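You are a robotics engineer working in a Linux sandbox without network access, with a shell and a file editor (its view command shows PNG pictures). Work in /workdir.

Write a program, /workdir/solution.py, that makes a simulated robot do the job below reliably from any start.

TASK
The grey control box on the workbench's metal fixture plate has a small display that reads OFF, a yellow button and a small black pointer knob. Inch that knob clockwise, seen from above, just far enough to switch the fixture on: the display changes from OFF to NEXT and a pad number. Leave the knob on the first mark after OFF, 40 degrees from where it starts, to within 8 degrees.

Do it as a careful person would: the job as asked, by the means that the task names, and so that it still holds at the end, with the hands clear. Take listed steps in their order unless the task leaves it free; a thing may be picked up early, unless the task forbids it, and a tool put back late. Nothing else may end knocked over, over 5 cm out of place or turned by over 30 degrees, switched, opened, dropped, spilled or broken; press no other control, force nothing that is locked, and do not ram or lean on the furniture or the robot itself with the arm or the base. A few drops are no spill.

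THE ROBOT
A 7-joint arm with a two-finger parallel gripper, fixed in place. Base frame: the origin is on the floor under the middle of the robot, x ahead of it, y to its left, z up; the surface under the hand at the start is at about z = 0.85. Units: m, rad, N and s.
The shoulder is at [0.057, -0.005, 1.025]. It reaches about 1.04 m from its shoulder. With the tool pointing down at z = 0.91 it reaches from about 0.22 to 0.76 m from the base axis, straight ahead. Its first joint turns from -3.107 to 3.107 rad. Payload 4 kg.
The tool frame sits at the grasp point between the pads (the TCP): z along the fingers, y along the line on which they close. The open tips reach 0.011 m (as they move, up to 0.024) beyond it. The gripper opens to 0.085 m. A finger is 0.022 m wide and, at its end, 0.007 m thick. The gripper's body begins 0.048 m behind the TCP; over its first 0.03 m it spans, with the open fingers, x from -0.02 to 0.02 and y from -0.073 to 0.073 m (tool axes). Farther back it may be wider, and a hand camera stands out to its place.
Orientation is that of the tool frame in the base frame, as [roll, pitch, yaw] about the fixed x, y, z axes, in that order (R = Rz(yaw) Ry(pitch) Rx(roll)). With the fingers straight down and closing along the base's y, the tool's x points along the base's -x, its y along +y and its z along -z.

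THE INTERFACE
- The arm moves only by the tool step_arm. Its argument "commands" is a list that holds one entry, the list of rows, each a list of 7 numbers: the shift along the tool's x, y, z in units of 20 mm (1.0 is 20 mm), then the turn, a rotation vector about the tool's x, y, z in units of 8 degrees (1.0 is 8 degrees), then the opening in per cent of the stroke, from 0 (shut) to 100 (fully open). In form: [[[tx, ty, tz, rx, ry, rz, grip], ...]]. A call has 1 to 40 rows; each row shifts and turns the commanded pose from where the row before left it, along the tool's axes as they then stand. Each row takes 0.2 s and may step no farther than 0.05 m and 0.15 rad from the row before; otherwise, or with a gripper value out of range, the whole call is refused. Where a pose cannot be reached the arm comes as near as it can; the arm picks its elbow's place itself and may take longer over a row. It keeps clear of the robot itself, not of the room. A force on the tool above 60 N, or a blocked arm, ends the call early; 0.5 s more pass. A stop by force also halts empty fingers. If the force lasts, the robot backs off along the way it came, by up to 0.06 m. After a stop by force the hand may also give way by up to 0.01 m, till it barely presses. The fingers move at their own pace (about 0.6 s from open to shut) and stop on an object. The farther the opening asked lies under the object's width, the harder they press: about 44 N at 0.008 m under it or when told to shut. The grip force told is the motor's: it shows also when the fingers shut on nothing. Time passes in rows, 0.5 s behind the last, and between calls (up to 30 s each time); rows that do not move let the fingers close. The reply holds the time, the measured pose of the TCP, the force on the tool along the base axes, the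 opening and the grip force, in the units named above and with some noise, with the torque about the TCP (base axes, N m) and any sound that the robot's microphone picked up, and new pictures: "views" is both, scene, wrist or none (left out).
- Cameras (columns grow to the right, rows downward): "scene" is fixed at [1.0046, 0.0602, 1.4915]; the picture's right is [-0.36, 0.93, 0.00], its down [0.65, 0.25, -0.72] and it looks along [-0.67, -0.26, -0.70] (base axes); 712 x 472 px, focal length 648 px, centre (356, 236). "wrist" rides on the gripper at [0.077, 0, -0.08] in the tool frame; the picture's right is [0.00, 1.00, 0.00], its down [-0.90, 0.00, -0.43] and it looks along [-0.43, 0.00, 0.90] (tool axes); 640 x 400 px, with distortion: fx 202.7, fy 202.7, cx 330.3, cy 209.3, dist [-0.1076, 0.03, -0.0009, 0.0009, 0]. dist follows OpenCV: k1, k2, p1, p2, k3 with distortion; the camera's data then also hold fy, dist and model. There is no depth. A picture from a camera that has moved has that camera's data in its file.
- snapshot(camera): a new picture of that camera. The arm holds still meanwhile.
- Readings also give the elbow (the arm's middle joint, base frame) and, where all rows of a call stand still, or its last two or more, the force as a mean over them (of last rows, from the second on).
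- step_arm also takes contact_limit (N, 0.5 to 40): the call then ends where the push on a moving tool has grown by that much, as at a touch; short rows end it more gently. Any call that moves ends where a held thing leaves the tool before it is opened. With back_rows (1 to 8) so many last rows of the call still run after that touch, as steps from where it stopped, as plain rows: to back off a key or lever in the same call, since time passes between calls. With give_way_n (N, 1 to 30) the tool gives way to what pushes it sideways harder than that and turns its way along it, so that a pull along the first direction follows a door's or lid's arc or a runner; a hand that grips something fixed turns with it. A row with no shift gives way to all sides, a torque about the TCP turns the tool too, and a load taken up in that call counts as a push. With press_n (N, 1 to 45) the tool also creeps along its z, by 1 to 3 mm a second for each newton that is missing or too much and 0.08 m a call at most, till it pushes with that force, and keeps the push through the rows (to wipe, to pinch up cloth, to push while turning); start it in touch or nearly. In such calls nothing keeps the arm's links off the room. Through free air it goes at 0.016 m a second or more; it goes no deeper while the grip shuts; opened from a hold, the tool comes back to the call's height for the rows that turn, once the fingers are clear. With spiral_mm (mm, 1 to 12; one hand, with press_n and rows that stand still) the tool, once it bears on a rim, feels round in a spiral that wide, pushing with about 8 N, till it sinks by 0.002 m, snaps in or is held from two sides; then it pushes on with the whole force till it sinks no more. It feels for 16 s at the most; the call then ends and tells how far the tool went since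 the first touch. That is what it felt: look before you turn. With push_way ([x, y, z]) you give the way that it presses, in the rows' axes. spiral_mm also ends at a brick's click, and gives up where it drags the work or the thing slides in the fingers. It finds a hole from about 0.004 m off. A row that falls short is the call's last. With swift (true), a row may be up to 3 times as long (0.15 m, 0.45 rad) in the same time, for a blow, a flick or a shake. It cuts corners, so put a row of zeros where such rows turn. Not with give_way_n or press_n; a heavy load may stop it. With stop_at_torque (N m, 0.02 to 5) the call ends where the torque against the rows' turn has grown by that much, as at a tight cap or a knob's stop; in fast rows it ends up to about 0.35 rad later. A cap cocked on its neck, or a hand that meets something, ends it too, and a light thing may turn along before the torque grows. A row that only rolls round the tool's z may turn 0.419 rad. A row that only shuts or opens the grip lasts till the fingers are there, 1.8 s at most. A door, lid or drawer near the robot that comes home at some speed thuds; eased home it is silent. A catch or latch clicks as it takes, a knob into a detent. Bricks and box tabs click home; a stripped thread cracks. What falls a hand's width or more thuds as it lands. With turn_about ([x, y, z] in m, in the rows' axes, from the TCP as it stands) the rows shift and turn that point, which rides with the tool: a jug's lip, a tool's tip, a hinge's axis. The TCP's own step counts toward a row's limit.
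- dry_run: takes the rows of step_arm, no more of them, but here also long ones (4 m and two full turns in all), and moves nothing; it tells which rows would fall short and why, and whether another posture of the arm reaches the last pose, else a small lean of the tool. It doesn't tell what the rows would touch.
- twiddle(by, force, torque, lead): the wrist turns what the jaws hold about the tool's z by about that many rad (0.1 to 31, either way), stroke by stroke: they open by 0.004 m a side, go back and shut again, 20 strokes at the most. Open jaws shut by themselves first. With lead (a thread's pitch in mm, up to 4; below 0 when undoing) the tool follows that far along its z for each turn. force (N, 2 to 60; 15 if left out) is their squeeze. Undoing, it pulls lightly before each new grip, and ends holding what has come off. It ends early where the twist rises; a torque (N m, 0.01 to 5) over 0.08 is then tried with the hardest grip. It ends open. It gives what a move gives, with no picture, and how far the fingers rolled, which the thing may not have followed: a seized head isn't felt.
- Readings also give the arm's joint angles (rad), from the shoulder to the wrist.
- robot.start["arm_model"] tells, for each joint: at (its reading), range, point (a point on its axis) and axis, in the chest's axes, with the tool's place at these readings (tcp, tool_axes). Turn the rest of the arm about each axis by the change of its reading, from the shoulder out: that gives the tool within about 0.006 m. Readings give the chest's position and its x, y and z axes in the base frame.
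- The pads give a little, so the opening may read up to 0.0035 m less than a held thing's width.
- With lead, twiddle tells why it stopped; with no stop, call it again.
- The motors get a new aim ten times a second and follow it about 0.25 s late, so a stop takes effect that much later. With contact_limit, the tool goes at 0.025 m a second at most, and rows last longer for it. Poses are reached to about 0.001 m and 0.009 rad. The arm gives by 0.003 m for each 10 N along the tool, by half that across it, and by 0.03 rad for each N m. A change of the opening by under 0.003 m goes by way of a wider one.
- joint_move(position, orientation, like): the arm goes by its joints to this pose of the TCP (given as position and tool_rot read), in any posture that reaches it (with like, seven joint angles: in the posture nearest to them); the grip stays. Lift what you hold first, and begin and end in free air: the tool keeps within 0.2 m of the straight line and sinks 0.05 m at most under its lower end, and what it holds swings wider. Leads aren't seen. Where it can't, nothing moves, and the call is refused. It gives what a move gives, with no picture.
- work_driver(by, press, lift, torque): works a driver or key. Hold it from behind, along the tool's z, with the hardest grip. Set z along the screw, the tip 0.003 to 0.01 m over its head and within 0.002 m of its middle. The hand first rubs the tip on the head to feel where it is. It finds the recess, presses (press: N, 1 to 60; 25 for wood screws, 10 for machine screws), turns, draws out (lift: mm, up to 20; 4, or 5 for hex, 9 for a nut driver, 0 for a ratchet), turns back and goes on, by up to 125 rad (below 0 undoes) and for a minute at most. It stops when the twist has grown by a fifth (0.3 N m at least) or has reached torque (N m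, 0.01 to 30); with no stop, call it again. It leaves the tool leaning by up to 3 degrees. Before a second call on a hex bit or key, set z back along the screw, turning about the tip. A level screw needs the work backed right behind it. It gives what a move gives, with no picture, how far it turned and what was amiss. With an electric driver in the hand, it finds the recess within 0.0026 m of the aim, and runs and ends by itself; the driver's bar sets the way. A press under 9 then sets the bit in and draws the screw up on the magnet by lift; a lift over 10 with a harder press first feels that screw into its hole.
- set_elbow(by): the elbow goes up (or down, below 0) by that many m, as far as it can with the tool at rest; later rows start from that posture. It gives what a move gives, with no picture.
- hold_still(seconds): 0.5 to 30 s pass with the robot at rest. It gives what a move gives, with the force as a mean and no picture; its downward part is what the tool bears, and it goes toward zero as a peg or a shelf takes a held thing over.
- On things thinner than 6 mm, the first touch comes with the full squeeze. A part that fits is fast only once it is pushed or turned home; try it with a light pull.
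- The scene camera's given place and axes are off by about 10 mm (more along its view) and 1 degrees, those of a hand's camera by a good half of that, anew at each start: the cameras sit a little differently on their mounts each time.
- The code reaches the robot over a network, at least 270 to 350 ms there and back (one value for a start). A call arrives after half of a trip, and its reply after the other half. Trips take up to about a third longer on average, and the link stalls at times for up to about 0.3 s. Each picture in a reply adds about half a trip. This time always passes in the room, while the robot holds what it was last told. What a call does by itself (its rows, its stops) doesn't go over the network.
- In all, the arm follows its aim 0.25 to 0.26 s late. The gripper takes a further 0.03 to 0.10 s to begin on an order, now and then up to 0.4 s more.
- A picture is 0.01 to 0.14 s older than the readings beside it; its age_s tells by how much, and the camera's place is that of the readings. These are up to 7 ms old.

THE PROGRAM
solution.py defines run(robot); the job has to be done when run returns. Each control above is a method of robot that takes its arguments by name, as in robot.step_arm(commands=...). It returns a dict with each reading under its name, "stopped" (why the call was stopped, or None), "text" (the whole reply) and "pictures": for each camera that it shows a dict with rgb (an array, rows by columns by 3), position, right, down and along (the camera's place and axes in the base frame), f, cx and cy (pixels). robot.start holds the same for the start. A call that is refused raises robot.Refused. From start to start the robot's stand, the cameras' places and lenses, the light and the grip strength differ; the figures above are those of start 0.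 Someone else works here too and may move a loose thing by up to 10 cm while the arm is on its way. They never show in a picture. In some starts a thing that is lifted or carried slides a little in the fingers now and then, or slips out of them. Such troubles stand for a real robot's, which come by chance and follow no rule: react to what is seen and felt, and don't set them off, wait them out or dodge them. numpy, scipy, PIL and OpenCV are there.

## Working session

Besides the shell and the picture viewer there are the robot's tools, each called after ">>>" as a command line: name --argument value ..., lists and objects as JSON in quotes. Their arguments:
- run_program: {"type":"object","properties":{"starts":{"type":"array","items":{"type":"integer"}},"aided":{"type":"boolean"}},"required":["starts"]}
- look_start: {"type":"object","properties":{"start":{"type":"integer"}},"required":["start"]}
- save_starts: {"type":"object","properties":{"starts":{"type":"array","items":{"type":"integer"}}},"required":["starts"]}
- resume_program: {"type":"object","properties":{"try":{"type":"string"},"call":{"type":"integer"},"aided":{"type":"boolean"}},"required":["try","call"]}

Start 0 reads:
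clock: 0.0
position: [0.4032, -0.2966, 1.1163]
tool_rot: [-3.142, 0.0, 3.141]
force: [0.3, -0.3, -0.2]
wrist_torque: [0.0, 0.01, 0.06]
width: 0.0852
gripper_force: 0.1
joint angles: [-0.489, 0.34, 0.349, 1.23, -0.115, 1.59, -2.325]
elbow: [0.1813, -0.0729, 1.4213]
chest position: [-0.0001, 0.0001, 1.0249]
chest axes: [[1.0, 0.0, 0.0], [0.0, 1.0, 0.0], [0.0, 0.0, 1.0]]
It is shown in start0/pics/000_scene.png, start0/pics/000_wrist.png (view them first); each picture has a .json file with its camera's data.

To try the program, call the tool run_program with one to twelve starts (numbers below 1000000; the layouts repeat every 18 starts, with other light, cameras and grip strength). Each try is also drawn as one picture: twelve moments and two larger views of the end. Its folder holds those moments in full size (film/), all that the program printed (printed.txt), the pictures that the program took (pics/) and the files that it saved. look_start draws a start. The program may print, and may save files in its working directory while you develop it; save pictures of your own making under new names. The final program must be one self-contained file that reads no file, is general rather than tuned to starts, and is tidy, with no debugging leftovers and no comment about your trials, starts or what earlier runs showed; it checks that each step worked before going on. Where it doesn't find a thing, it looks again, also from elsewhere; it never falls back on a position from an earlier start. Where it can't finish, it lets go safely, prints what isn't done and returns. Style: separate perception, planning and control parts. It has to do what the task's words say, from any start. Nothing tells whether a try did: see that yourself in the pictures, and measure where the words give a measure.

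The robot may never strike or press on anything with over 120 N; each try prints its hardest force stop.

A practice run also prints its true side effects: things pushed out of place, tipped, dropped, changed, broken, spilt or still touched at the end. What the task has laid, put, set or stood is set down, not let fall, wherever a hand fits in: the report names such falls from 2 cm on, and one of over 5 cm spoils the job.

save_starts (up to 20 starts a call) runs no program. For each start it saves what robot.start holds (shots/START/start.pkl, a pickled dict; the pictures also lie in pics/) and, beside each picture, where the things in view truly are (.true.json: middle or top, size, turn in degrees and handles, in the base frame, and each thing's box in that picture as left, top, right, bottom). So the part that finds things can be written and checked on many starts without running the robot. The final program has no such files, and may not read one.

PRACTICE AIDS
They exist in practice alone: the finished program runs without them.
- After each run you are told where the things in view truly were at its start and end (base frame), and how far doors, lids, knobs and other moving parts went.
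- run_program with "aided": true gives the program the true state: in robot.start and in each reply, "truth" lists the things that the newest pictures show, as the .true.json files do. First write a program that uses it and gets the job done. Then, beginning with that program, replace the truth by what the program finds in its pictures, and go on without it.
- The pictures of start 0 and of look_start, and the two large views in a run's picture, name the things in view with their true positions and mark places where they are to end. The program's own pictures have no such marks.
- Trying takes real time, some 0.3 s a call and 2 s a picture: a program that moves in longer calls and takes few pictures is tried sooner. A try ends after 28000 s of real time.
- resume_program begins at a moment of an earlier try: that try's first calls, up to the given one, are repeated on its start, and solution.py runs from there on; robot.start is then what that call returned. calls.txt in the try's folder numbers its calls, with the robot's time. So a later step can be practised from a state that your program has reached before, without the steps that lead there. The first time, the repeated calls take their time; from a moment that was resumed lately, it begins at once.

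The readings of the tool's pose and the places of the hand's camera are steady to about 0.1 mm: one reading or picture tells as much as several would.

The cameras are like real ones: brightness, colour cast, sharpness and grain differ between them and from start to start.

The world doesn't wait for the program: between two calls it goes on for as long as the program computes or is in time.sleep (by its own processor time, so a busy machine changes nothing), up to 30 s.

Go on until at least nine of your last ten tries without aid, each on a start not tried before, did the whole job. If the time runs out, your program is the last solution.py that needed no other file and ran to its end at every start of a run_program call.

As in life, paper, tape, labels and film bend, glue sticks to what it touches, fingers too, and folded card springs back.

```bash
cd /workdir; ls -R . | head -50; cat start0/pics/*.json; nproc; python3 -c "import cv2, scipy, numpy; print(cv2.__version__, scipy.__version__, numpy.__version__)"
```

```text
.:
pics
start0

./pics:

./start0:
pics

./start0/pics:
000_scene.json
000_scene.png
000_wrist.json
000_wrist.png
{"position": [1.0046, 0.0602, 1.4915], "right": [-0.3641, 0.9314, 0.0], "down": [0.6486, 0.2536, -0.7176], "along": [-0.6684, -0.2613, -0.6964], "f": 648.4, "cx": 356.0, "cy": 236.0, "age_s": 0.078}{"position": [0.3259, -0.297, 1.1967], "right": [0.0012, 1.0, -0.0008], "down": [0.9031, -0.0008, 0.4294], "along": [0.4294, -0.0012, -0.9031], "f": 202.7, "cx": 330.3, "cy": 209.3, "fy": 202.7, "dist": [-0.1076, 0.03, -0.0009, 0.0009, 0], "model": "radial", "age_s": 0.1}2
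4.12.0 1.16.1 2.3.5
```

View /workdir/start0/pics/000_scene.png

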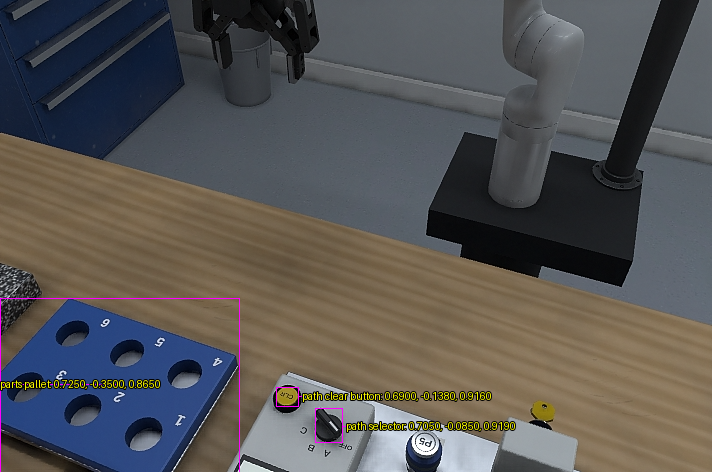

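View /workdir/start0/pics/000_wrist.png

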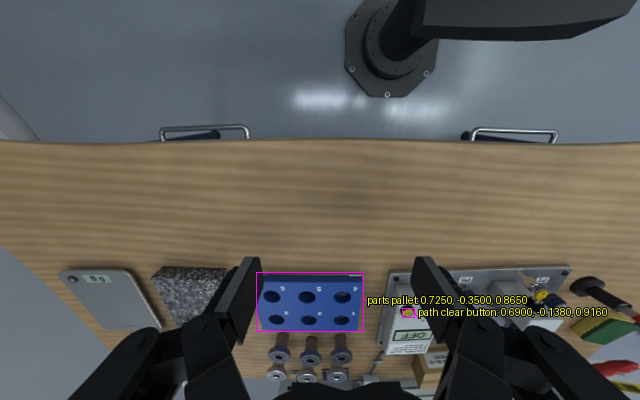

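>>> save_starts --starts '[0,1,2,3,4,5,6,7,8,9,10,11,12,13,14,15,16,17]'

```text
shots/0: start.pkl, pics/000_scene.true.json, pics/000_wrist.true.json
shots/1: start.pkl, pics/000_scene.true.json, pics/000_wrist.true.json
shots/2: start.pkl, pics/000_scene.true.json, pics/000_wrist.true.json
shots/3: start.pkl, pics/000_scene.true.json, pics/000_wrist.true.json
shots/4: start.pkl, pics/000_scene.true.json, pics/000_wrist.true.json
shots/5: start.pkl, pics/000_scene.true.json, pics/000_wrist.true.json
shots/6: start.pkl, pics/000_scene.true.json, pics/000_wrist.true.json
shots/7: start.pkl, pics/000_scene.true.json, pics/000_wrist.true.json
shots/8: start.pkl, pics/000_scene.true.json, pics/000_wrist.true.json
shots/9: start.pkl, pics/000_scene.true.json, pics/000_wrist.true.json
shots/10: start.pkl, pics/000_scene.true.json, pics/000_wrist.true.json
shots/11: start.pkl, pics/000_scene.true.json, pics/000_wrist.true.json
shots/12: start.pkl, pics/000_scene.true.json, pics/000_wrist.true.json
shots/13: start.pkl, pics/000_scene.true.json, pics/000_wrist.true.json
shots/14: start.pkl, pics/000_scene.true.json, pics/000_wrist.true.json
shots/15: start.pkl, pics/000_scene.true.json, pics/000_wrist.true.json
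shots/16: start.pkl, pics/000_scene.true.json, pics/000_wrist.true.json
shots/17: start.pkl, pics/000_scene.true.json, pics/000_wrist.true.json
```

>>> look_start --start 1

```text
clock: 0.0
position: [0.4193, -0.1886, 1.119]
tool_rot: [-3.141, 0.0, -3.141]
force: [0.1, -0.1, 0.2]
wrist_torque: [0.02, 0.01, -0.01]
width: 0.0853
gripper_force: 0.0
joint angles: [-0.106, 0.227, 0.503, 1.388, -0.108, 1.555, -2.541]
elbow: [0.1567, -0.016, 1.4339]
chest position: [-0.0, -0.0002, 1.0249]
chest axes: [[1.0, -0.0002, 0.0], [0.0002, 1.0, 0.0], [0.0, 0.0, 1.0]]
pictures: runs/002_start1/pics/000_scene.png, runs/002_start1/pics/000_wrist.png
```

```bash
cd /workdir; ls shots/0 shots/0/pics; cat shots/0/pics/*.true.json; echo; python3 -c "
import pickle
d=pickle.load(open('shots/0/start.pkl','rb'))
for k,v in d.items():
    if k=='pictures':
        for c,p in v.items(): print(c,{a:(b if a!='rgb' else b.shape) for a,b in p.items()})
    else: print(k,v)
"
python3 - <<'E'
import json,glob,pickle
from PIL import Image
for s in range(18):
    d=pickle.load(open(f'shots/{s}/start.pkl','rb'))
    print(s,d['position'],d['tool_rot'],d['pictures']['scene']['position'],d['pictures']['scene']['rgb'].shape,d['pictures']['wrist']['rgb'].shape,d['pictures']['wrist']['f'])
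    for c in ('scene','wrist'):
        t=json.load(open(f'shots/{s}/pics/000_{c}.true.json'))
        print('   ',c,str(t)[:0],[x for x in (t if isinstance(t,list) else t.get('things',t)) if 'path' in str(x)])
for c in ('scene','wrist'):
  for part in range(2):
    W=Image.new('RGB',(640*3,424*3))
    for i in range(9):
        s=part*9+i
        im=Image.fromarray(pickle.load(open(f'shots/{s}/start.pkl','rb'))['pictures'][c]['rgb']); im.thumbnail((640,424))
        W.paste(im,(640*(i%3),424*(i//3)))
    W.save(f'pics/m_{c}{part}.png')
E
```

```text
shots/0:
pics
start.pkl

shots/0/pics:
000_scene.json
000_scene.png
000_scene.true.json
000_wrist.json
000_wrist.png
000_wrist.true.json
{"time_s": 0.0, "things": [{"name": "path selector", "centre": [0.705, -0.085, 0.919], "handles": [[0.705, -0.085, 0.924]], "moves": "turns", "axis": [0.0, 0.0, -1.0], "pivot": [0.705, -0.085, 0.911], "now": 0.0, "shut_open": [0.0, 120.0], "box": [315, 408, 342, 442]}, {"name": "path clear button", "centre": [0.69, -0.138, 0.916], "handles": [[0.69, -0.138, 0.92]], "moves": "slides", "axis": [0.0, 0.0, -1.0], "now": -0.0, "shut_open": [0.0, 0.004], "box": [276, 387, 298, 406]}, {"name": "parts pallet", "centre": [0.725, -0.35, 0.865], "size": [0.24, 0.17, 0.03], "yaw": -90.0, "tilt": 0, "foot_top_z": [0.85, 0.88], "box": [0, 298, 239, 472]}]}{"time_s": 0.0, "things": [{"name": "path selector", "centre": [0.705, -0.085, 0.919], "handles": [[0.705, -0.085, 0.924]], "moves": "turns", "axis": [0.0, 0.0, -1.0], "pivot": [0.705, -0.085, 0.911], "now": 0.0, "shut_open": [0.0, 120.0]}, {"name": "path clear button", "centre": [0.69, -0.138, 0.916], "handles": [[0.69, -0.138, 0.92]], "moves": "slides", "axis": [0.0, 0.0, -1.0], "now": -0.0, "shut_open": [0.0, 0.004], "box": [402, 308, 414, 317]}, {"name":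 "parts pallet", "centre": [0.725, -0.35, 0.865], "size": [0.24, 0.17, 0.03], "yaw": -90.0, "tilt": 0, "foot_top_z": [0.85, 0.88], "box": [256, 272, 363, 331]}]}
stopped None
text clock: 0.0
position: [0.4032, -0.2966, 1.1163]
tool_rot: [-3.142, 0.0, 3.141]
force: [0.3, -0.3, -0.2]
wrist_torque: [0.0, 0.01, 0.06]
width: 0.0852
gripper_force: 0.1
joint angles: [-0.489, 0.34, 0.349, 1.23, -0.115, 1.59, -2.325]
elbow: [0.1813, -0.0729, 1.4213]
chest position: [-0.0001, 0.0001, 1.0249]
chest axes: [[1.0, 0.0, 0.0], [0.0, 1.0, 0.0], [0.0, 0.0, 1.0]]
clock 0.0
position [0.4032, -0.2966, 1.1163]
tool_rot [-3.142, 0.0, 3.141]
force [0.3, -0.3, -0.2]
wrist_torque [0.0, 0.01, 0.06]
width 0.0852
gripper_force 0.1
joint angles [-0.489, 0.34, 0.349, 1.23, -0.115, 1.59, -2.325]
elbow [0.1813, -0.0729, 1.4213]
chest position [-0.0001, 0.0001, 1.0249]
chest axes [[1.0, 0.0, 0.0], [0.0, 1.0, 0.0], [0.0, 0.0, 1.0]]
scene {'position': array([1.0046, 0.0602, 1.4915]), 'right': array([-0.3641,  0.9314,  0.    ]), 'down': array([ 0.6486,  0.2536, -0.7176]), 'along': array([-0.6684, -0.2613, -0.6964]), 'f': 648.4, 'cx': 356.0, 'cy': 236.0, 'age_s': 0.078, 'rgb': (472, 712, 3)}
wrist {'position': array([ 0.3259, -0.297 ,  1.1967]), 'right': array([ 1.2e-03,  1.0e+00, -8.0e-04]), 'down': array([ 9.031e-01, -8.000e-04,  4.294e-01]), 'along': array([ 0.4294, -0.0012, -0.9031]), 'f': 202.7, 'cx': 330.3, 'cy': 209.3, 'fy': 202.7, 'dist': array([-0.1076,  0.03  , -0.0009,  0.0009,  0.    ]), 'model': 'radial', 'age_s': 0.1, 'rgb': (400, 640, 3)}
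arm_model {'at': [-0.48869, 0.34016, 0.34941, 1.23063, -0.11449, 1.58947, -2.32425], 'range': [[-3.05433, 3.05433], [-2.19911, 2.19911], [-3.05433, 3.05433], [0.03491, 2.53073], [-3.05433, 3.05433], [-2.04204, 2.04204], [-3.05433, 3.05433]], 'point': [[0.06, 0.0, -0.1284], [0.0575, -0.0047, 0.0], [0.1165, -0.0433, 0.1983], [0.1831, -0.0719, 0.3959], [0.3303, -0.2196, 0.3992], [0.4029, -0.2967, 0.4012], [0.403, -0.2966, 0.2337]], 'axis': [[0.0, 0.0, 1.0], [0.4694, 0.883, 0.0], [-0.2946, 0.1566, -0.9427], [0.726, 0.6782, -0.1142], [-0.6841, 0.7291, -0.019], [0.7293, 0.6842, 0.0], [-0.0002, 0.0002, 1.0]], 'slides': [False, False, False, False, False, False, False], 'tcp': [0.4031, -0.2966, 0.0917], 'tool_axes': [[-1.0, -0.0001, -0.0002], [-0.0001, 1.0, -0.0002], [0.0002, -0.0002, -1.0]]}
0 [0.4032, -0.2966, 1.1163] [-3.142, 0.0, 3.141] [1.0046 0.0602 1.4915] (472, 712, 3) (400, 640, 3) 202.7
    scene  [{'name': 'path selector', 'centre': [0.705, -0.085, 0.919], 'handles': [[0.705, -0.085, 0.924]], 'moves': 'turns', 'axis': [0.0, 0.0, -1.0], 'pivot': [0.705, -0.085, 0.911], 'now': 0.0, 'shut_open': [0.0, 120.0], 'box': [315, 408, 342, 442]}, {'name': 'path clear button', 'centre': [0.69, -0.138, 0.916], 'handles': [[0.69, -0.138, 0.92]], 'moves': 'slides', 'axis': [0.0, 0.0, -1.0], 'now': -0.0, 'shut_open': [0.0, 0.004], 'box': [276, 387, 298, 406]}]
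    wrist  [{'name': 'path selector', 'centre': [0.705, -0.085, 0.919], 'handles': [[0.705, -0.085, 0.924]], 'moves': 'turns', 'axis': [0.0, 0.0, -1.0], 'pivot': [0.705, -0.085, 0.911], 'now': 0.0, 'shut_open': [0.0, 120.0]}, {'name': 'path clear button', 'centre': [0.69, -0.138, 0.916], 'handles': [[0.69, -0.138, 0.92]], 'moves': 'slides', 'axis': [0.0, 0.0, -1.0], 'now': -0.0, 'shut_open': [0.0, 0.004], 'box': [402, 308, 414, 317]}]
1 [0.4193, -0.1886, 1.119] [-3.141, 0.0, -3.141] [ 0.9488 -0.426   1.4313] (472, 712, 3) (400, 640, 3) 202.7
    scene  [{'name': 'path selector', 'centre': [0.655, -0.135, 0.919], 'handles': [[0.655, -0.135, 0.924]], 'moves': 'turns', 'axis': [0.0, 0.0, -1.0], 'pivot': [0.655, -0.135, 0.911], 'now': 0.0, 'shut_open': [0.0, 120.0], 'box': [408, 397, 444, 424]}, {'name': 'path clear button', 'centre': [0.64, -0.188, 0.916], 'handles': [[0.64, -0.188, 0.92]], 'moves': 'slides', 'axis': [0.0, 0.0, -1.0], 'now': -0.0, 'shut_open': [0.0, 0.004], 'box': [360, 411, 383, 431]}]
    wrist  [{'name': 'path selector', 'centre': [0.655, -0.135, 0.919], 'handles': [[0.655, -0.135, 0.924]], 'moves': 'turns', 'axis': [0.0, 0.0, -1.0], 'pivot': [0.655, -0.135, 0.911], 'now': 0.0, 'shut_open': [0.0, 120.0], 'box': [352, 288, 370, 305]}, {'name': 'path clear button', 'centre': [0.64, -0.188, 0.916], 'handles': [[0.64, -0.188, 0.92]], 'moves': 'slides', 'axis': [0.0, 0.0, -1.0], 'now': -0.0, 'shut_open': [0.0, 0.004], 'box': [327, 287, 339, 295]}]
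2 [0.4499, 0.0956, 1.1295] [-3.142, 0.0, -3.141] [ 0.6531 -0.4458  1.5121] (472, 712, 3) (400, 640, 3) 202.7
    scene  [{'name': 'path selector', 'centre': [0.655, -0.085, 0.919], 'handles': [[0.655, -0.085, 0.924]], 'moves': 'turns', 'axis': [0.0, 0.0, -1.0], 'pivot': [0.655, -0.085, 0.911], 'now': 0.0, 'shut_open': [0.0, 120.0], 'box': [471, 374, 499, 406]}, {'name': 'path clear button', 'centre': [0.64, -0.138, 0.916], 'handles': [[0.64, -0.138, 0.92]], 'moves': 'slides', 'axis': [0.0, 0.0, -1.0], 'now': -0.0, 'shut_open': [0.0, 0.004], 'box': [450, 422, 473, 444]}]
    wrist  [{'name': 'path selector', 'centre': [0.655, -0.085, 0.919], 'handles': [[0.655, -0.085, 0.924]], 'moves': 'turns', 'axis': [0.0, 0.0, -1.0], 'pivot': [0.655, -0.085, 0.911], 'now': 0.0, 'shut_open': [0.0, 120.0]}, {'name': 'path clear button', 'centre': [0.64, -0.138, 0.916], 'handles': [[0.64, -0.138, 0.92]], 'moves': 'slides', 'axis': [0.0, 0.0, -1.0], 'now': -0.0, 'shut_open': [0.0, 0.004], 'box': [203, 268, 215, 277]}]
3 [0.4591, 0.0273, 1.1143] [-3.141, 0.0, 3.142] [ 0.9694 -0.0984  1.562 ] (472, 712, 3) (400, 640, 3) 202.7
    scene  [{'name': 'path selector', 'centre': [0.705, -0.085, 0.919], 'handles': [[0.705, -0.085, 0.924]], 'moves': 'turns', 'axis': [0.0, 0.0, -1.0], 'pivot': [0.705, -0.085, 0.911], 'now': 0.0, 'shut_open': [0.0, 120.0], 'box': [313, 391, 345, 418]}, {'name': 'path clear button', 'centre': [0.69, -0.138, 0.916], 'handles': [[0.69, -0.138, 0.92]], 'moves': 'slides', 'axis': [0.0, 0.0, -1.0], 'now': -0.0, 'shut_open': [0.0, 0.004], 'box': [266, 387, 288, 407]}]
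    wrist  [{'name': 'path selector', 'centre': [0.705, -0.085, 0.919], 'handles': [[0.705, -0.085, 0.924]], 'moves': 'turns', 'axis': [0.0, 0.0, -1.0], 'pivot': [0.705, -0.085, 0.911], 'now': 0.0, 'shut_open': [0.0, 120.0], 'box': [268, 285, 285, 300]}, {'name': 'path clear button', 'centre': [0.69, -0.138, 0.916], 'handles': [[0.69, -0.138, 0.92]], 'moves': 'slides', 'axis': [0.0, 0.0, -1.0], 'now': -0.0, 'shut_open': [0.0, 0.004]}]
4 [0.3559, -0.2912, 1.1094] [-3.141, 0.0, -3.141] [ 0.7661 -0.663   1.4246] (472, 712, 3) (400, 640, 3) 202.7
    scene  [{'name': 'path selector', 'centre': [0.655, -0.135, 0.919], 'handles': [[0.655, -0.135, 0.924]], 'moves': 'turns', 'axis': [0.0, 0.0, -1.0], 'pivot': [0.655, -0.135, 0.911], 'now': 0.0, 'shut_open': [0.0, 120.0], 'box': [475, 351, 502, 378]}, {'name': 'path clear button', 'centre': [0.64, -0.188, 0.916], 'handles': [[0.64, -0.188, 0.92]], 'moves': 'slides', 'axis': [0.0, 0.0, -1.0], 'now': -0.0, 'shut_open': [0.0, 0.004], 'box': [448, 383, 469, 399]}]
    wrist  [{'name': 'path selector', 'centre': [0.655, -0.135, 0.919], 'handles': [[0.655, -0.135, 0.924]], 'moves': 'turns', 'axis': [0.0, 0.0, -1.0], 'pivot': [0.655, -0.135, 0.911], 'now': 0.0, 'shut_open': [0.0, 120.0], 'box': [396, 309, 413, 325]}, {'name': 'path clear button', 'centre': [0.64, -0.188, 0.916], 'handles': [[0.64, -0.188, 0.92]], 'moves': 'slides', 'axis': [0.0, 0.0, -1.0], 'now': -0.0, 'shut_open': [0.0, 0.004], 'box': [375, 309, 386, 317]}]
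5 [0.4575, -0.0463, 1.1213] [3.142, 0.0, 3.141] [ 0.0992 -0.3792  1.3951] (472, 712, 3) (400, 640, 3) 202.7
    scene  [{'name': 'path selector', 'centre': [0.655, -0.085, 0.919], 'handles': [[0.655, -0.085, 0.924]], 'moves': 'turns', 'axis': [0.0, 0.0, -1.0], 'pivot': [0.655, -0.085, 0.911], 'now': 0.0, 'shut_open': [0.0, 120.0], 'box': [417, 350, 441, 378]}, {'name': 'path clear button', 'centre': [0.64, -0.138, 0.916], 'handles': [[0.64, -0.138, 0.92]], 'moves': 'slides', 'axis': [0.0, 0.0, -1.0], 'now': -0.0, 'shut_open': [0.0, 0.004], 'box': [453, 383, 473, 396]}]
    wrist  [{'name': 'path selector', 'centre': [0.655, -0.085, 0.919], 'handles': [[0.655, -0.085, 0.924]], 'moves': 'turns', 'axis': [0.0, 0.0, -1.0], 'pivot': [0.655, -0.085, 0.911], 'now': 0.0, 'shut_open': [0.0, 120.0], 'box': [301, 266, 318, 284]}, {'name': 'path clear button', 'centre': [0.64, -0.138, 0.916], 'handles': [[0.64, -0.138, 0.92]], 'moves': 'slides', 'axis': [0.0, 0.0, -1.0], 'now': -0.0, 'shut_open': [0.0, 0.004], 'box': [275, 264, 288, 274]}]
6 [0.4319, 0.0529, 1.1525] [3.141, 0.0, -3.142] [ 0.7667 -0.5433  1.3821] (472, 712, 3) (400, 640, 3) 202.7
    scene  [{'name': 'path selector', 'centre': [0.705, -0.085, 0.919], 'handles': [[0.705, -0.085, 0.924]], 'moves': 'turns', 'axis': [0.0, 0.0, -1.0], 'pivot': [0.705, -0.085, 0.911], 'now': 0.0, 'shut_open': [0.0, 120.0], 'box': [450, 376, 480, 409]}, {'name': 'path clear button', 'centre': [0.69, -0.138, 0.916], 'handles': [[0.69, -0.138, 0.92]], 'moves': 'slides', 'axis': [0.0, 0.0, -1.0], 'now': -0.0, 'shut_open': [0.0, 0.004], 'box': [423, 419, 448, 439]}]
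    wrist  [{'name': 'path selector', 'centre': [0.705, -0.085, 0.919], 'handles': [[0.705, -0.085, 0.924]], 'moves': 'turns', 'axis': [0.0, 0.0, -1.0], 'pivot': [0.705, -0.085, 0.911], 'now': 0.0, 'shut_open': [0.0, 120.0], 'box': [262, 283, 277, 297]}, {'name': 'path clear button', 'centre': [0.69, -0.138, 0.916], 'handles': [[0.69, -0.138, 0.92]], 'moves': 'slides', 'axis': [0.0, 0.0, -1.0], 'now': -0.0, 'shut_open': [0.0, 0.004]}]
7 [0.4591, 0.0259, 1.0995] [-3.142, 0.0, -3.142] [1.0319 0.0229 1.4606] (472, 712, 3) (400, 640, 3) 202.7
    scene  [{'name': 'path selector', 'centre': [0.655, -0.135, 0.919], 'handles': [[0.655, -0.135, 0.924]], 'moves': 'turns', 'axis': [0.0, 0.0, -1.0], 'pivot': [0.655, -0.135, 0.911], 'now': 0.0, 'shut_open': [0.0, 120.0], 'box': [263, 365, 291, 397]}, {'name': 'path clear button', 'centre': [0.64, -0.188, 0.916], 'handles': [[0.64, -0.188, 0.92]], 'moves': 'slides', 'axis': [0.0, 0.0, -1.0], 'now': -0.0, 'shut_open': [0.0, 0.004], 'box': [222, 353, 243, 371]}]
    wrist  [{'name': 'path selector', 'centre': [0.655, -0.135, 0.919], 'handles': [[0.655, -0.135, 0.924]], 'moves': 'turns', 'axis': [0.0, 0.0, -1.0], 'pivot': [0.655, -0.135, 0.911], 'now': 0.0, 'shut_open': [0.0, 120.0]}, {'name': 'path clear button', 'centre': [0.64, -0.188, 0.916], 'handles': [[0.64, -0.188, 0.92]], 'moves': 'slides', 'axis': [0.0, 0.0, -1.0], 'now': -0.0, 'shut_open': [0.0, 0.004], 'box': [212, 271, 224, 281]}]
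8 [0.3299, -0.1806, 1.1919] [3.141, 0.0, 3.142] [0.9325 0.1557 1.4675] (472, 712, 3) (400, 640, 3) 202.7
    scene  [{'name': 'path selector', 'centre': [0.655, -0.085, 0.919], 'handles': [[0.655, -0.085, 0.924]], 'moves': 'turns', 'axis': [0.0, 0.0, -1.0], 'pivot': [0.655, -0.085, 0.911], 'now': 0.0, 'shut_open': [0.0, 120.0], 'box': [280, 424, 307, 459]}, {'name': 'path clear button', 'centre': [0.64, -0.138, 0.916], 'handles': [[0.64, -0.138, 0.92]], 'moves': 'slides', 'axis': [0.0, 0.0, -1.0], 'now': -0.0, 'shut_open': [0.0, 0.004], 'box': [251, 401, 272, 419]}]
    wrist  [{'name': 'path selector', 'centre': [0.655, -0.085, 0.919], 'handles': [[0.655, -0.085, 0.924]], 'moves': 'turns', 'axis': [0.0, 0.0, -1.0], 'pivot': [0.655, -0.085, 0.911], 'now': 0.0, 'shut_open': [0.0, 120.0], 'box': [361, 286, 374, 298]}, {'name': 'path clear button', 'centre': [0.64, -0.138, 0.916], 'handles': [[0.64, -0.138, 0.92]], 'moves': 'slides', 'axis': [0.0, 0.0, -1.0], 'now': -0.0, 'shut_open': [0.0, 0.004], 'box': [341, 285, 351, 291]}]
9 [0.4588, 0.0322, 1.1004] [3.142, 0.002, 3.14] [ 0.9798 -0.1865  1.5329] (472, 712, 3) (400, 640, 3) 202.7
    scene  [{'name': 'path selector', 'centre': [0.705, -0.085, 0.919], 'handles': [[0.705, -0.085, 0.924]], 'moves': 'turns', 'axis': [0.0, 0.0, -1.0], 'pivot': [0.705, -0.085, 0.911], 'now': 0.0, 'shut_open': [0.0, 120.0], 'box': [364, 416, 398, 445]}, {'name': 'path clear button', 'centre': [0.69, -0.138, 0.916], 'handles': [[0.69, -0.138, 0.92]], 'moves': 'slides', 'axis': [0.0, 0.0, -1.0], 'now': -0.0, 'shut_open': [0.0, 0.004], 'box': [315, 420, 338, 441]}]
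    wrist  [{'name': 'path selector', 'centre': [0.705, -0.085, 0.919], 'handles': [[0.705, -0.085, 0.924]], 'moves': 'turns', 'axis': [0.0, 0.0, -1.0], 'pivot': [0.705, -0.085, 0.911], 'now': 0.0, 'shut_open': [0.0, 120.0], 'box': [256, 296, 276, 313]}, {'name': 'path clear button', 'centre': [0.69, -0.138, 0.916], 'handles': [[0.69, -0.138, 0.92]], 'moves': 'slides', 'axis': [0.0, 0.0, -1.0], 'now': -0.0, 'shut_open': [0.0, 0.004]}]
10 [0.3632, -0.0978, 1.1544] [-3.141, 0.0, -3.141] [0.6369 0.3027 1.5412] (472, 712, 3) (400, 640, 3) 202.7
    scene  [{'name': 'path selector', 'centre': [0.655, -0.135, 0.919], 'handles': [[0.655, -0.135, 0.924]], 'moves': 'turns', 'axis': [0.0, 0.0, -1.0], 'pivot': [0.655, -0.135, 0.911], 'now': 0.0, 'shut_open': [0.0, 120.0], 'box': [219, 320, 243, 350]}, {'name': 'path clear button', 'centre': [0.64, -0.188, 0.916], 'handles': [[0.64, -0.188, 0.92]], 'moves': 'slides', 'axis': [0.0, 0.0, -1.0], 'now': -0.0, 'shut_open': [0.0, 0.004], 'box': [227, 291, 246, 306]}]
    wrist  [{'name': 'path selector', 'centre': [0.655, -0.135, 0.919], 'handles': [[0.655, -0.135, 0.924]], 'moves': 'turns', 'axis': [0.0, 0.0, -1.0], 'pivot': [0.655, -0.135, 0.911], 'now': 0.0, 'shut_open': [0.0, 120.0], 'box': [307, 291, 323, 305]}, {'name': 'path clear button', 'centre': [0.64, -0.188, 0.916], 'handles': [[0.64, -0.188, 0.92]], 'moves': 'slides', 'axis': [0.0, 0.0, -1.0], 'now': -0.0, 'shut_open': [0.0, 0.004], 'box': [287, 290, 297, 297]}]
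11 [0.3636, 0.2815, 1.1546] [-3.141, 0.0, 3.141] [0.6621 0.503  1.6291] (472, 712, 3) (400, 640, 3) 202.7
    scene  [{'name': 'path selector', 'centre': [0.655, -0.085, 0.919], 'handles': [[0.655, -0.085, 0.924]], 'moves': 'turns', 'axis': [0.0, 0.0, -1.0], 'pivot': [0.655, -0.085, 0.911], 'now': 0.0, 'shut_open': [0.0, 120.0], 'box': [187, 291, 208, 316]}]
    wrist  [{'name': 'path selector', 'centre': [0.655, -0.085, 0.919], 'handles': [[0.655, -0.085, 0.924]], 'moves': 'turns', 'axis': [0.0, 0.0, -1.0], 'pivot': [0.655, -0.085, 0.911], 'now': 0.0, 'shut_open': [0.0, 120.0], 'box': [172, 283, 189, 297]}]
12 [0.2819, -0.2489, 1.1491] [-3.141, 0.0, 3.141] [ 0.7142 -0.5547  1.594 ] (472, 712, 3) (400, 640, 3) 202.7
    scene  [{'name': 'path selector', 'centre': [0.705, -0.085, 0.919], 'handles': [[0.705, -0.085, 0.924]], 'moves': 'turns', 'axis': [0.0, 0.0, -1.0], 'pivot': [0.705, -0.085, 0.911], 'now': 0.0, 'shut_open': [0.0, 120.0], 'box': [522, 354, 548, 380]}]
    wrist  [{'name': 'path selector', 'centre': [0.705, -0.085, 0.919], 'handles': [[0.705, -0.085, 0.924]], 'moves': 'turns', 'axis': [0.0, 0.0, -1.0], 'pivot': [0.705, -0.085, 0.911], 'now': 0.0, 'shut_open': [0.0, 120.0], 'box': [392, 328, 406, 340]}]
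13 [0.3551, 0.1246, 1.1937] [-3.142, 0.0, 3.142] [ 0.9048 -0.4003  1.45  ] (472, 712, 3) (400, 640, 3) 202.7
    scene  [{'name': 'path selector', 'centre': [0.655, -0.135, 0.919], 'handles': [[0.655, -0.135, 0.924]], 'moves': 'turns', 'axis': [0.0, 0.0, -1.0], 'pivot': [0.655, -0.135, 0.911], 'now': 0.0, 'shut_open': [0.0, 120.0], 'box': [394, 437, 428, 464]}]
    wrist  [{'name': 'path selector', 'centre': [0.655, -0.135, 0.919], 'handles': [[0.655, -0.135, 0.924]], 'moves': 'turns', 'axis': [0.0, 0.0, -1.0], 'pivot': [0.655, -0.135, 0.911], 'now': 0.0, 'shut_open': [0.0, 120.0]}]
14 [0.3319, -0.1772, 1.186] [3.141, 0.0, -3.141] [ 0.9222 -0.1742  1.5563] (472, 712, 3) (400, 640, 3) 202.7
    scene  [{'name': 'path selector', 'centre': [0.655, -0.085, 0.919], 'handles': [[0.655, -0.085, 0.924]], 'moves': 'turns', 'axis': [0.0, 0.0, -1.0], 'pivot': [0.655, -0.085, 0.911], 'now': 0.0, 'shut_open': [0.0, 120.0], 'box': [403, 419, 434, 447]}, {'name': 'path clear button', 'centre': [0.64, -0.138, 0.916], 'handles': [[0.64, -0.138, 0.92]], 'moves': 'slides', 'axis': [0.0, 0.0, -1.0], 'now': -0.0, 'shut_open': [0.0, 0.004], 'box': [357, 415, 378, 435]}]
    wrist  [{'name': 'path selector', 'centre': [0.655, -0.085, 0.919], 'handles': [[0.655, -0.085, 0.924]], 'moves': 'turns', 'axis': [0.0, 0.0, -1.0], 'pivot': [0.655, -0.085, 0.911], 'now': 0.0, 'shut_open': [0.0, 120.0], 'box': [360, 286, 373, 297]}, {'name': 'path clear button', 'centre': [0.64, -0.138, 0.916], 'handles': [[0.64, -0.138, 0.92]], 'moves': 'slides', 'axis': [0.0, 0.0, -1.0], 'now': -0.0, 'shut_open': [0.0, 0.004], 'box': [340, 285, 349, 291]}]
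15 [0.2802, -0.2512, 1.1328] [3.141, 0.0, 3.141] [0.125  0.3138 1.4262] (472, 712, 3) (400, 640, 3) 202.7
    scene  [{'name': 'path selector', 'centre': [0.655, -0.085, 0.919], 'handles': [[0.655, -0.085, 0.924]], 'moves': 'turns', 'axis': [0.0, 0.0, -1.0], 'pivot': [0.655, -0.085, 0.911], 'now': 0.0, 'shut_open': [0.0, 120.0], 'box': [162, 342, 192, 366]}, {'name': 'path clear button', 'centre': [0.64, -0.138, 0.916], 'handles': [[0.64, -0.138, 0.92]], 'moves': 'slides', 'axis': [0.0, 0.0, -1.0], 'now': -0.0, 'shut_open': [0.0, 0.004], 'box': [209, 330, 227, 341]}]
    wrist  [{'name': 'path selector', 'centre': [0.655, -0.085, 0.919], 'handles': [[0.655, -0.085, 0.924]], 'moves': 'turns', 'axis': [0.0, 0.0, -1.0], 'pivot': [0.655, -0.085, 0.911], 'now': 0.0, 'shut_open': [0.0, 120.0], 'box': [394, 321, 409, 334]}, {'name': 'path clear button', 'centre': [0.64, -0.138, 0.916], 'handles': [[0.64, -0.138, 0.92]], 'moves': 'slides', 'axis': [0.0, 0.0, -1.0], 'now': -0.0, 'shut_open': [0.0, 0.004], 'box': [375, 320, 385, 327]}]
16 [0.3762, 0.2281, 1.1675] [-3.141, 0.0, -3.141] [ 1.0171 -0.0109  1.5323] (472, 712, 3) (400, 640, 3) 202.7
    scene  [{'name': 'path selector', 'centre': [0.655, -0.085, 0.919], 'handles': [[0.655, -0.085, 0.924]], 'moves': 'turns', 'axis': [0.0, 0.0, -1.0], 'pivot': [0.655, -0.085, 0.911], 'now': 0.0, 'shut_open': [0.0, 120.0], 'box': [224, 392, 256, 421]}]
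    wrist  [{'name': 'path selector', 'centre': [0.655, -0.085, 0.919], 'handles': [[0.655, -0.085, 0.924]], 'moves': 'turns', 'axis': [0.0, 0.0, -1.0], 'pivot': [0.655, -0.085, 0.911], 'now': 0.0, 'shut_open': [0.0, 120.0], 'box': [185, 278, 198, 289]}]
17 [0.3705, 0.0675, 1.1756] [3.141, 0.002, 3.14] [ 0.7632 -0.3728  1.5452] (472, 712, 3) (400, 640, 3) 202.7
    scene  [{'name': 'path selector', 'centre': [0.655, -0.085, 0.919], 'handles': [[0.655, -0.085, 0.924]], 'moves': 'turns', 'axis': [0.0, 0.0, -1.0], 'pivot': [0.655, -0.085, 0.911], 'now': 0.0, 'shut_open': [0.0, 120.0], 'box': [397, 403, 429, 431]}, {'name': 'path clear button', 'centre': [0.64, -0.138, 0.916], 'handles': [[0.64, -0.138, 0.92]], 'moves': 'slides', 'axis': [0.0, 0.0, -1.0], 'now': -0.0, 'shut_open': [0.0, 0.004], 'box': [361, 436, 383, 458]}]
    wrist  [{'name': 'path selector', 'centre': [0.655, -0.085, 0.919], 'handles': [[0.655, -0.085, 0.924]], 'moves': 'turns', 'axis': [0.0, 0.0, -1.0], 'pivot': [0.655, -0.085, 0.911], 'now': 0.0, 'shut_open': [0.0, 120.0], 'box': [254, 278, 270, 292]}, {'name': 'path clear button', 'centre': [0.64, -0.138, 0.916], 'handles': [[0.64, -0.138, 0.92]], 'moves': 'slides', 'axis': [0.0, 0.0, -1.0], 'now': -0.0, 'shut_open': [0.0, 0.004]}]
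```

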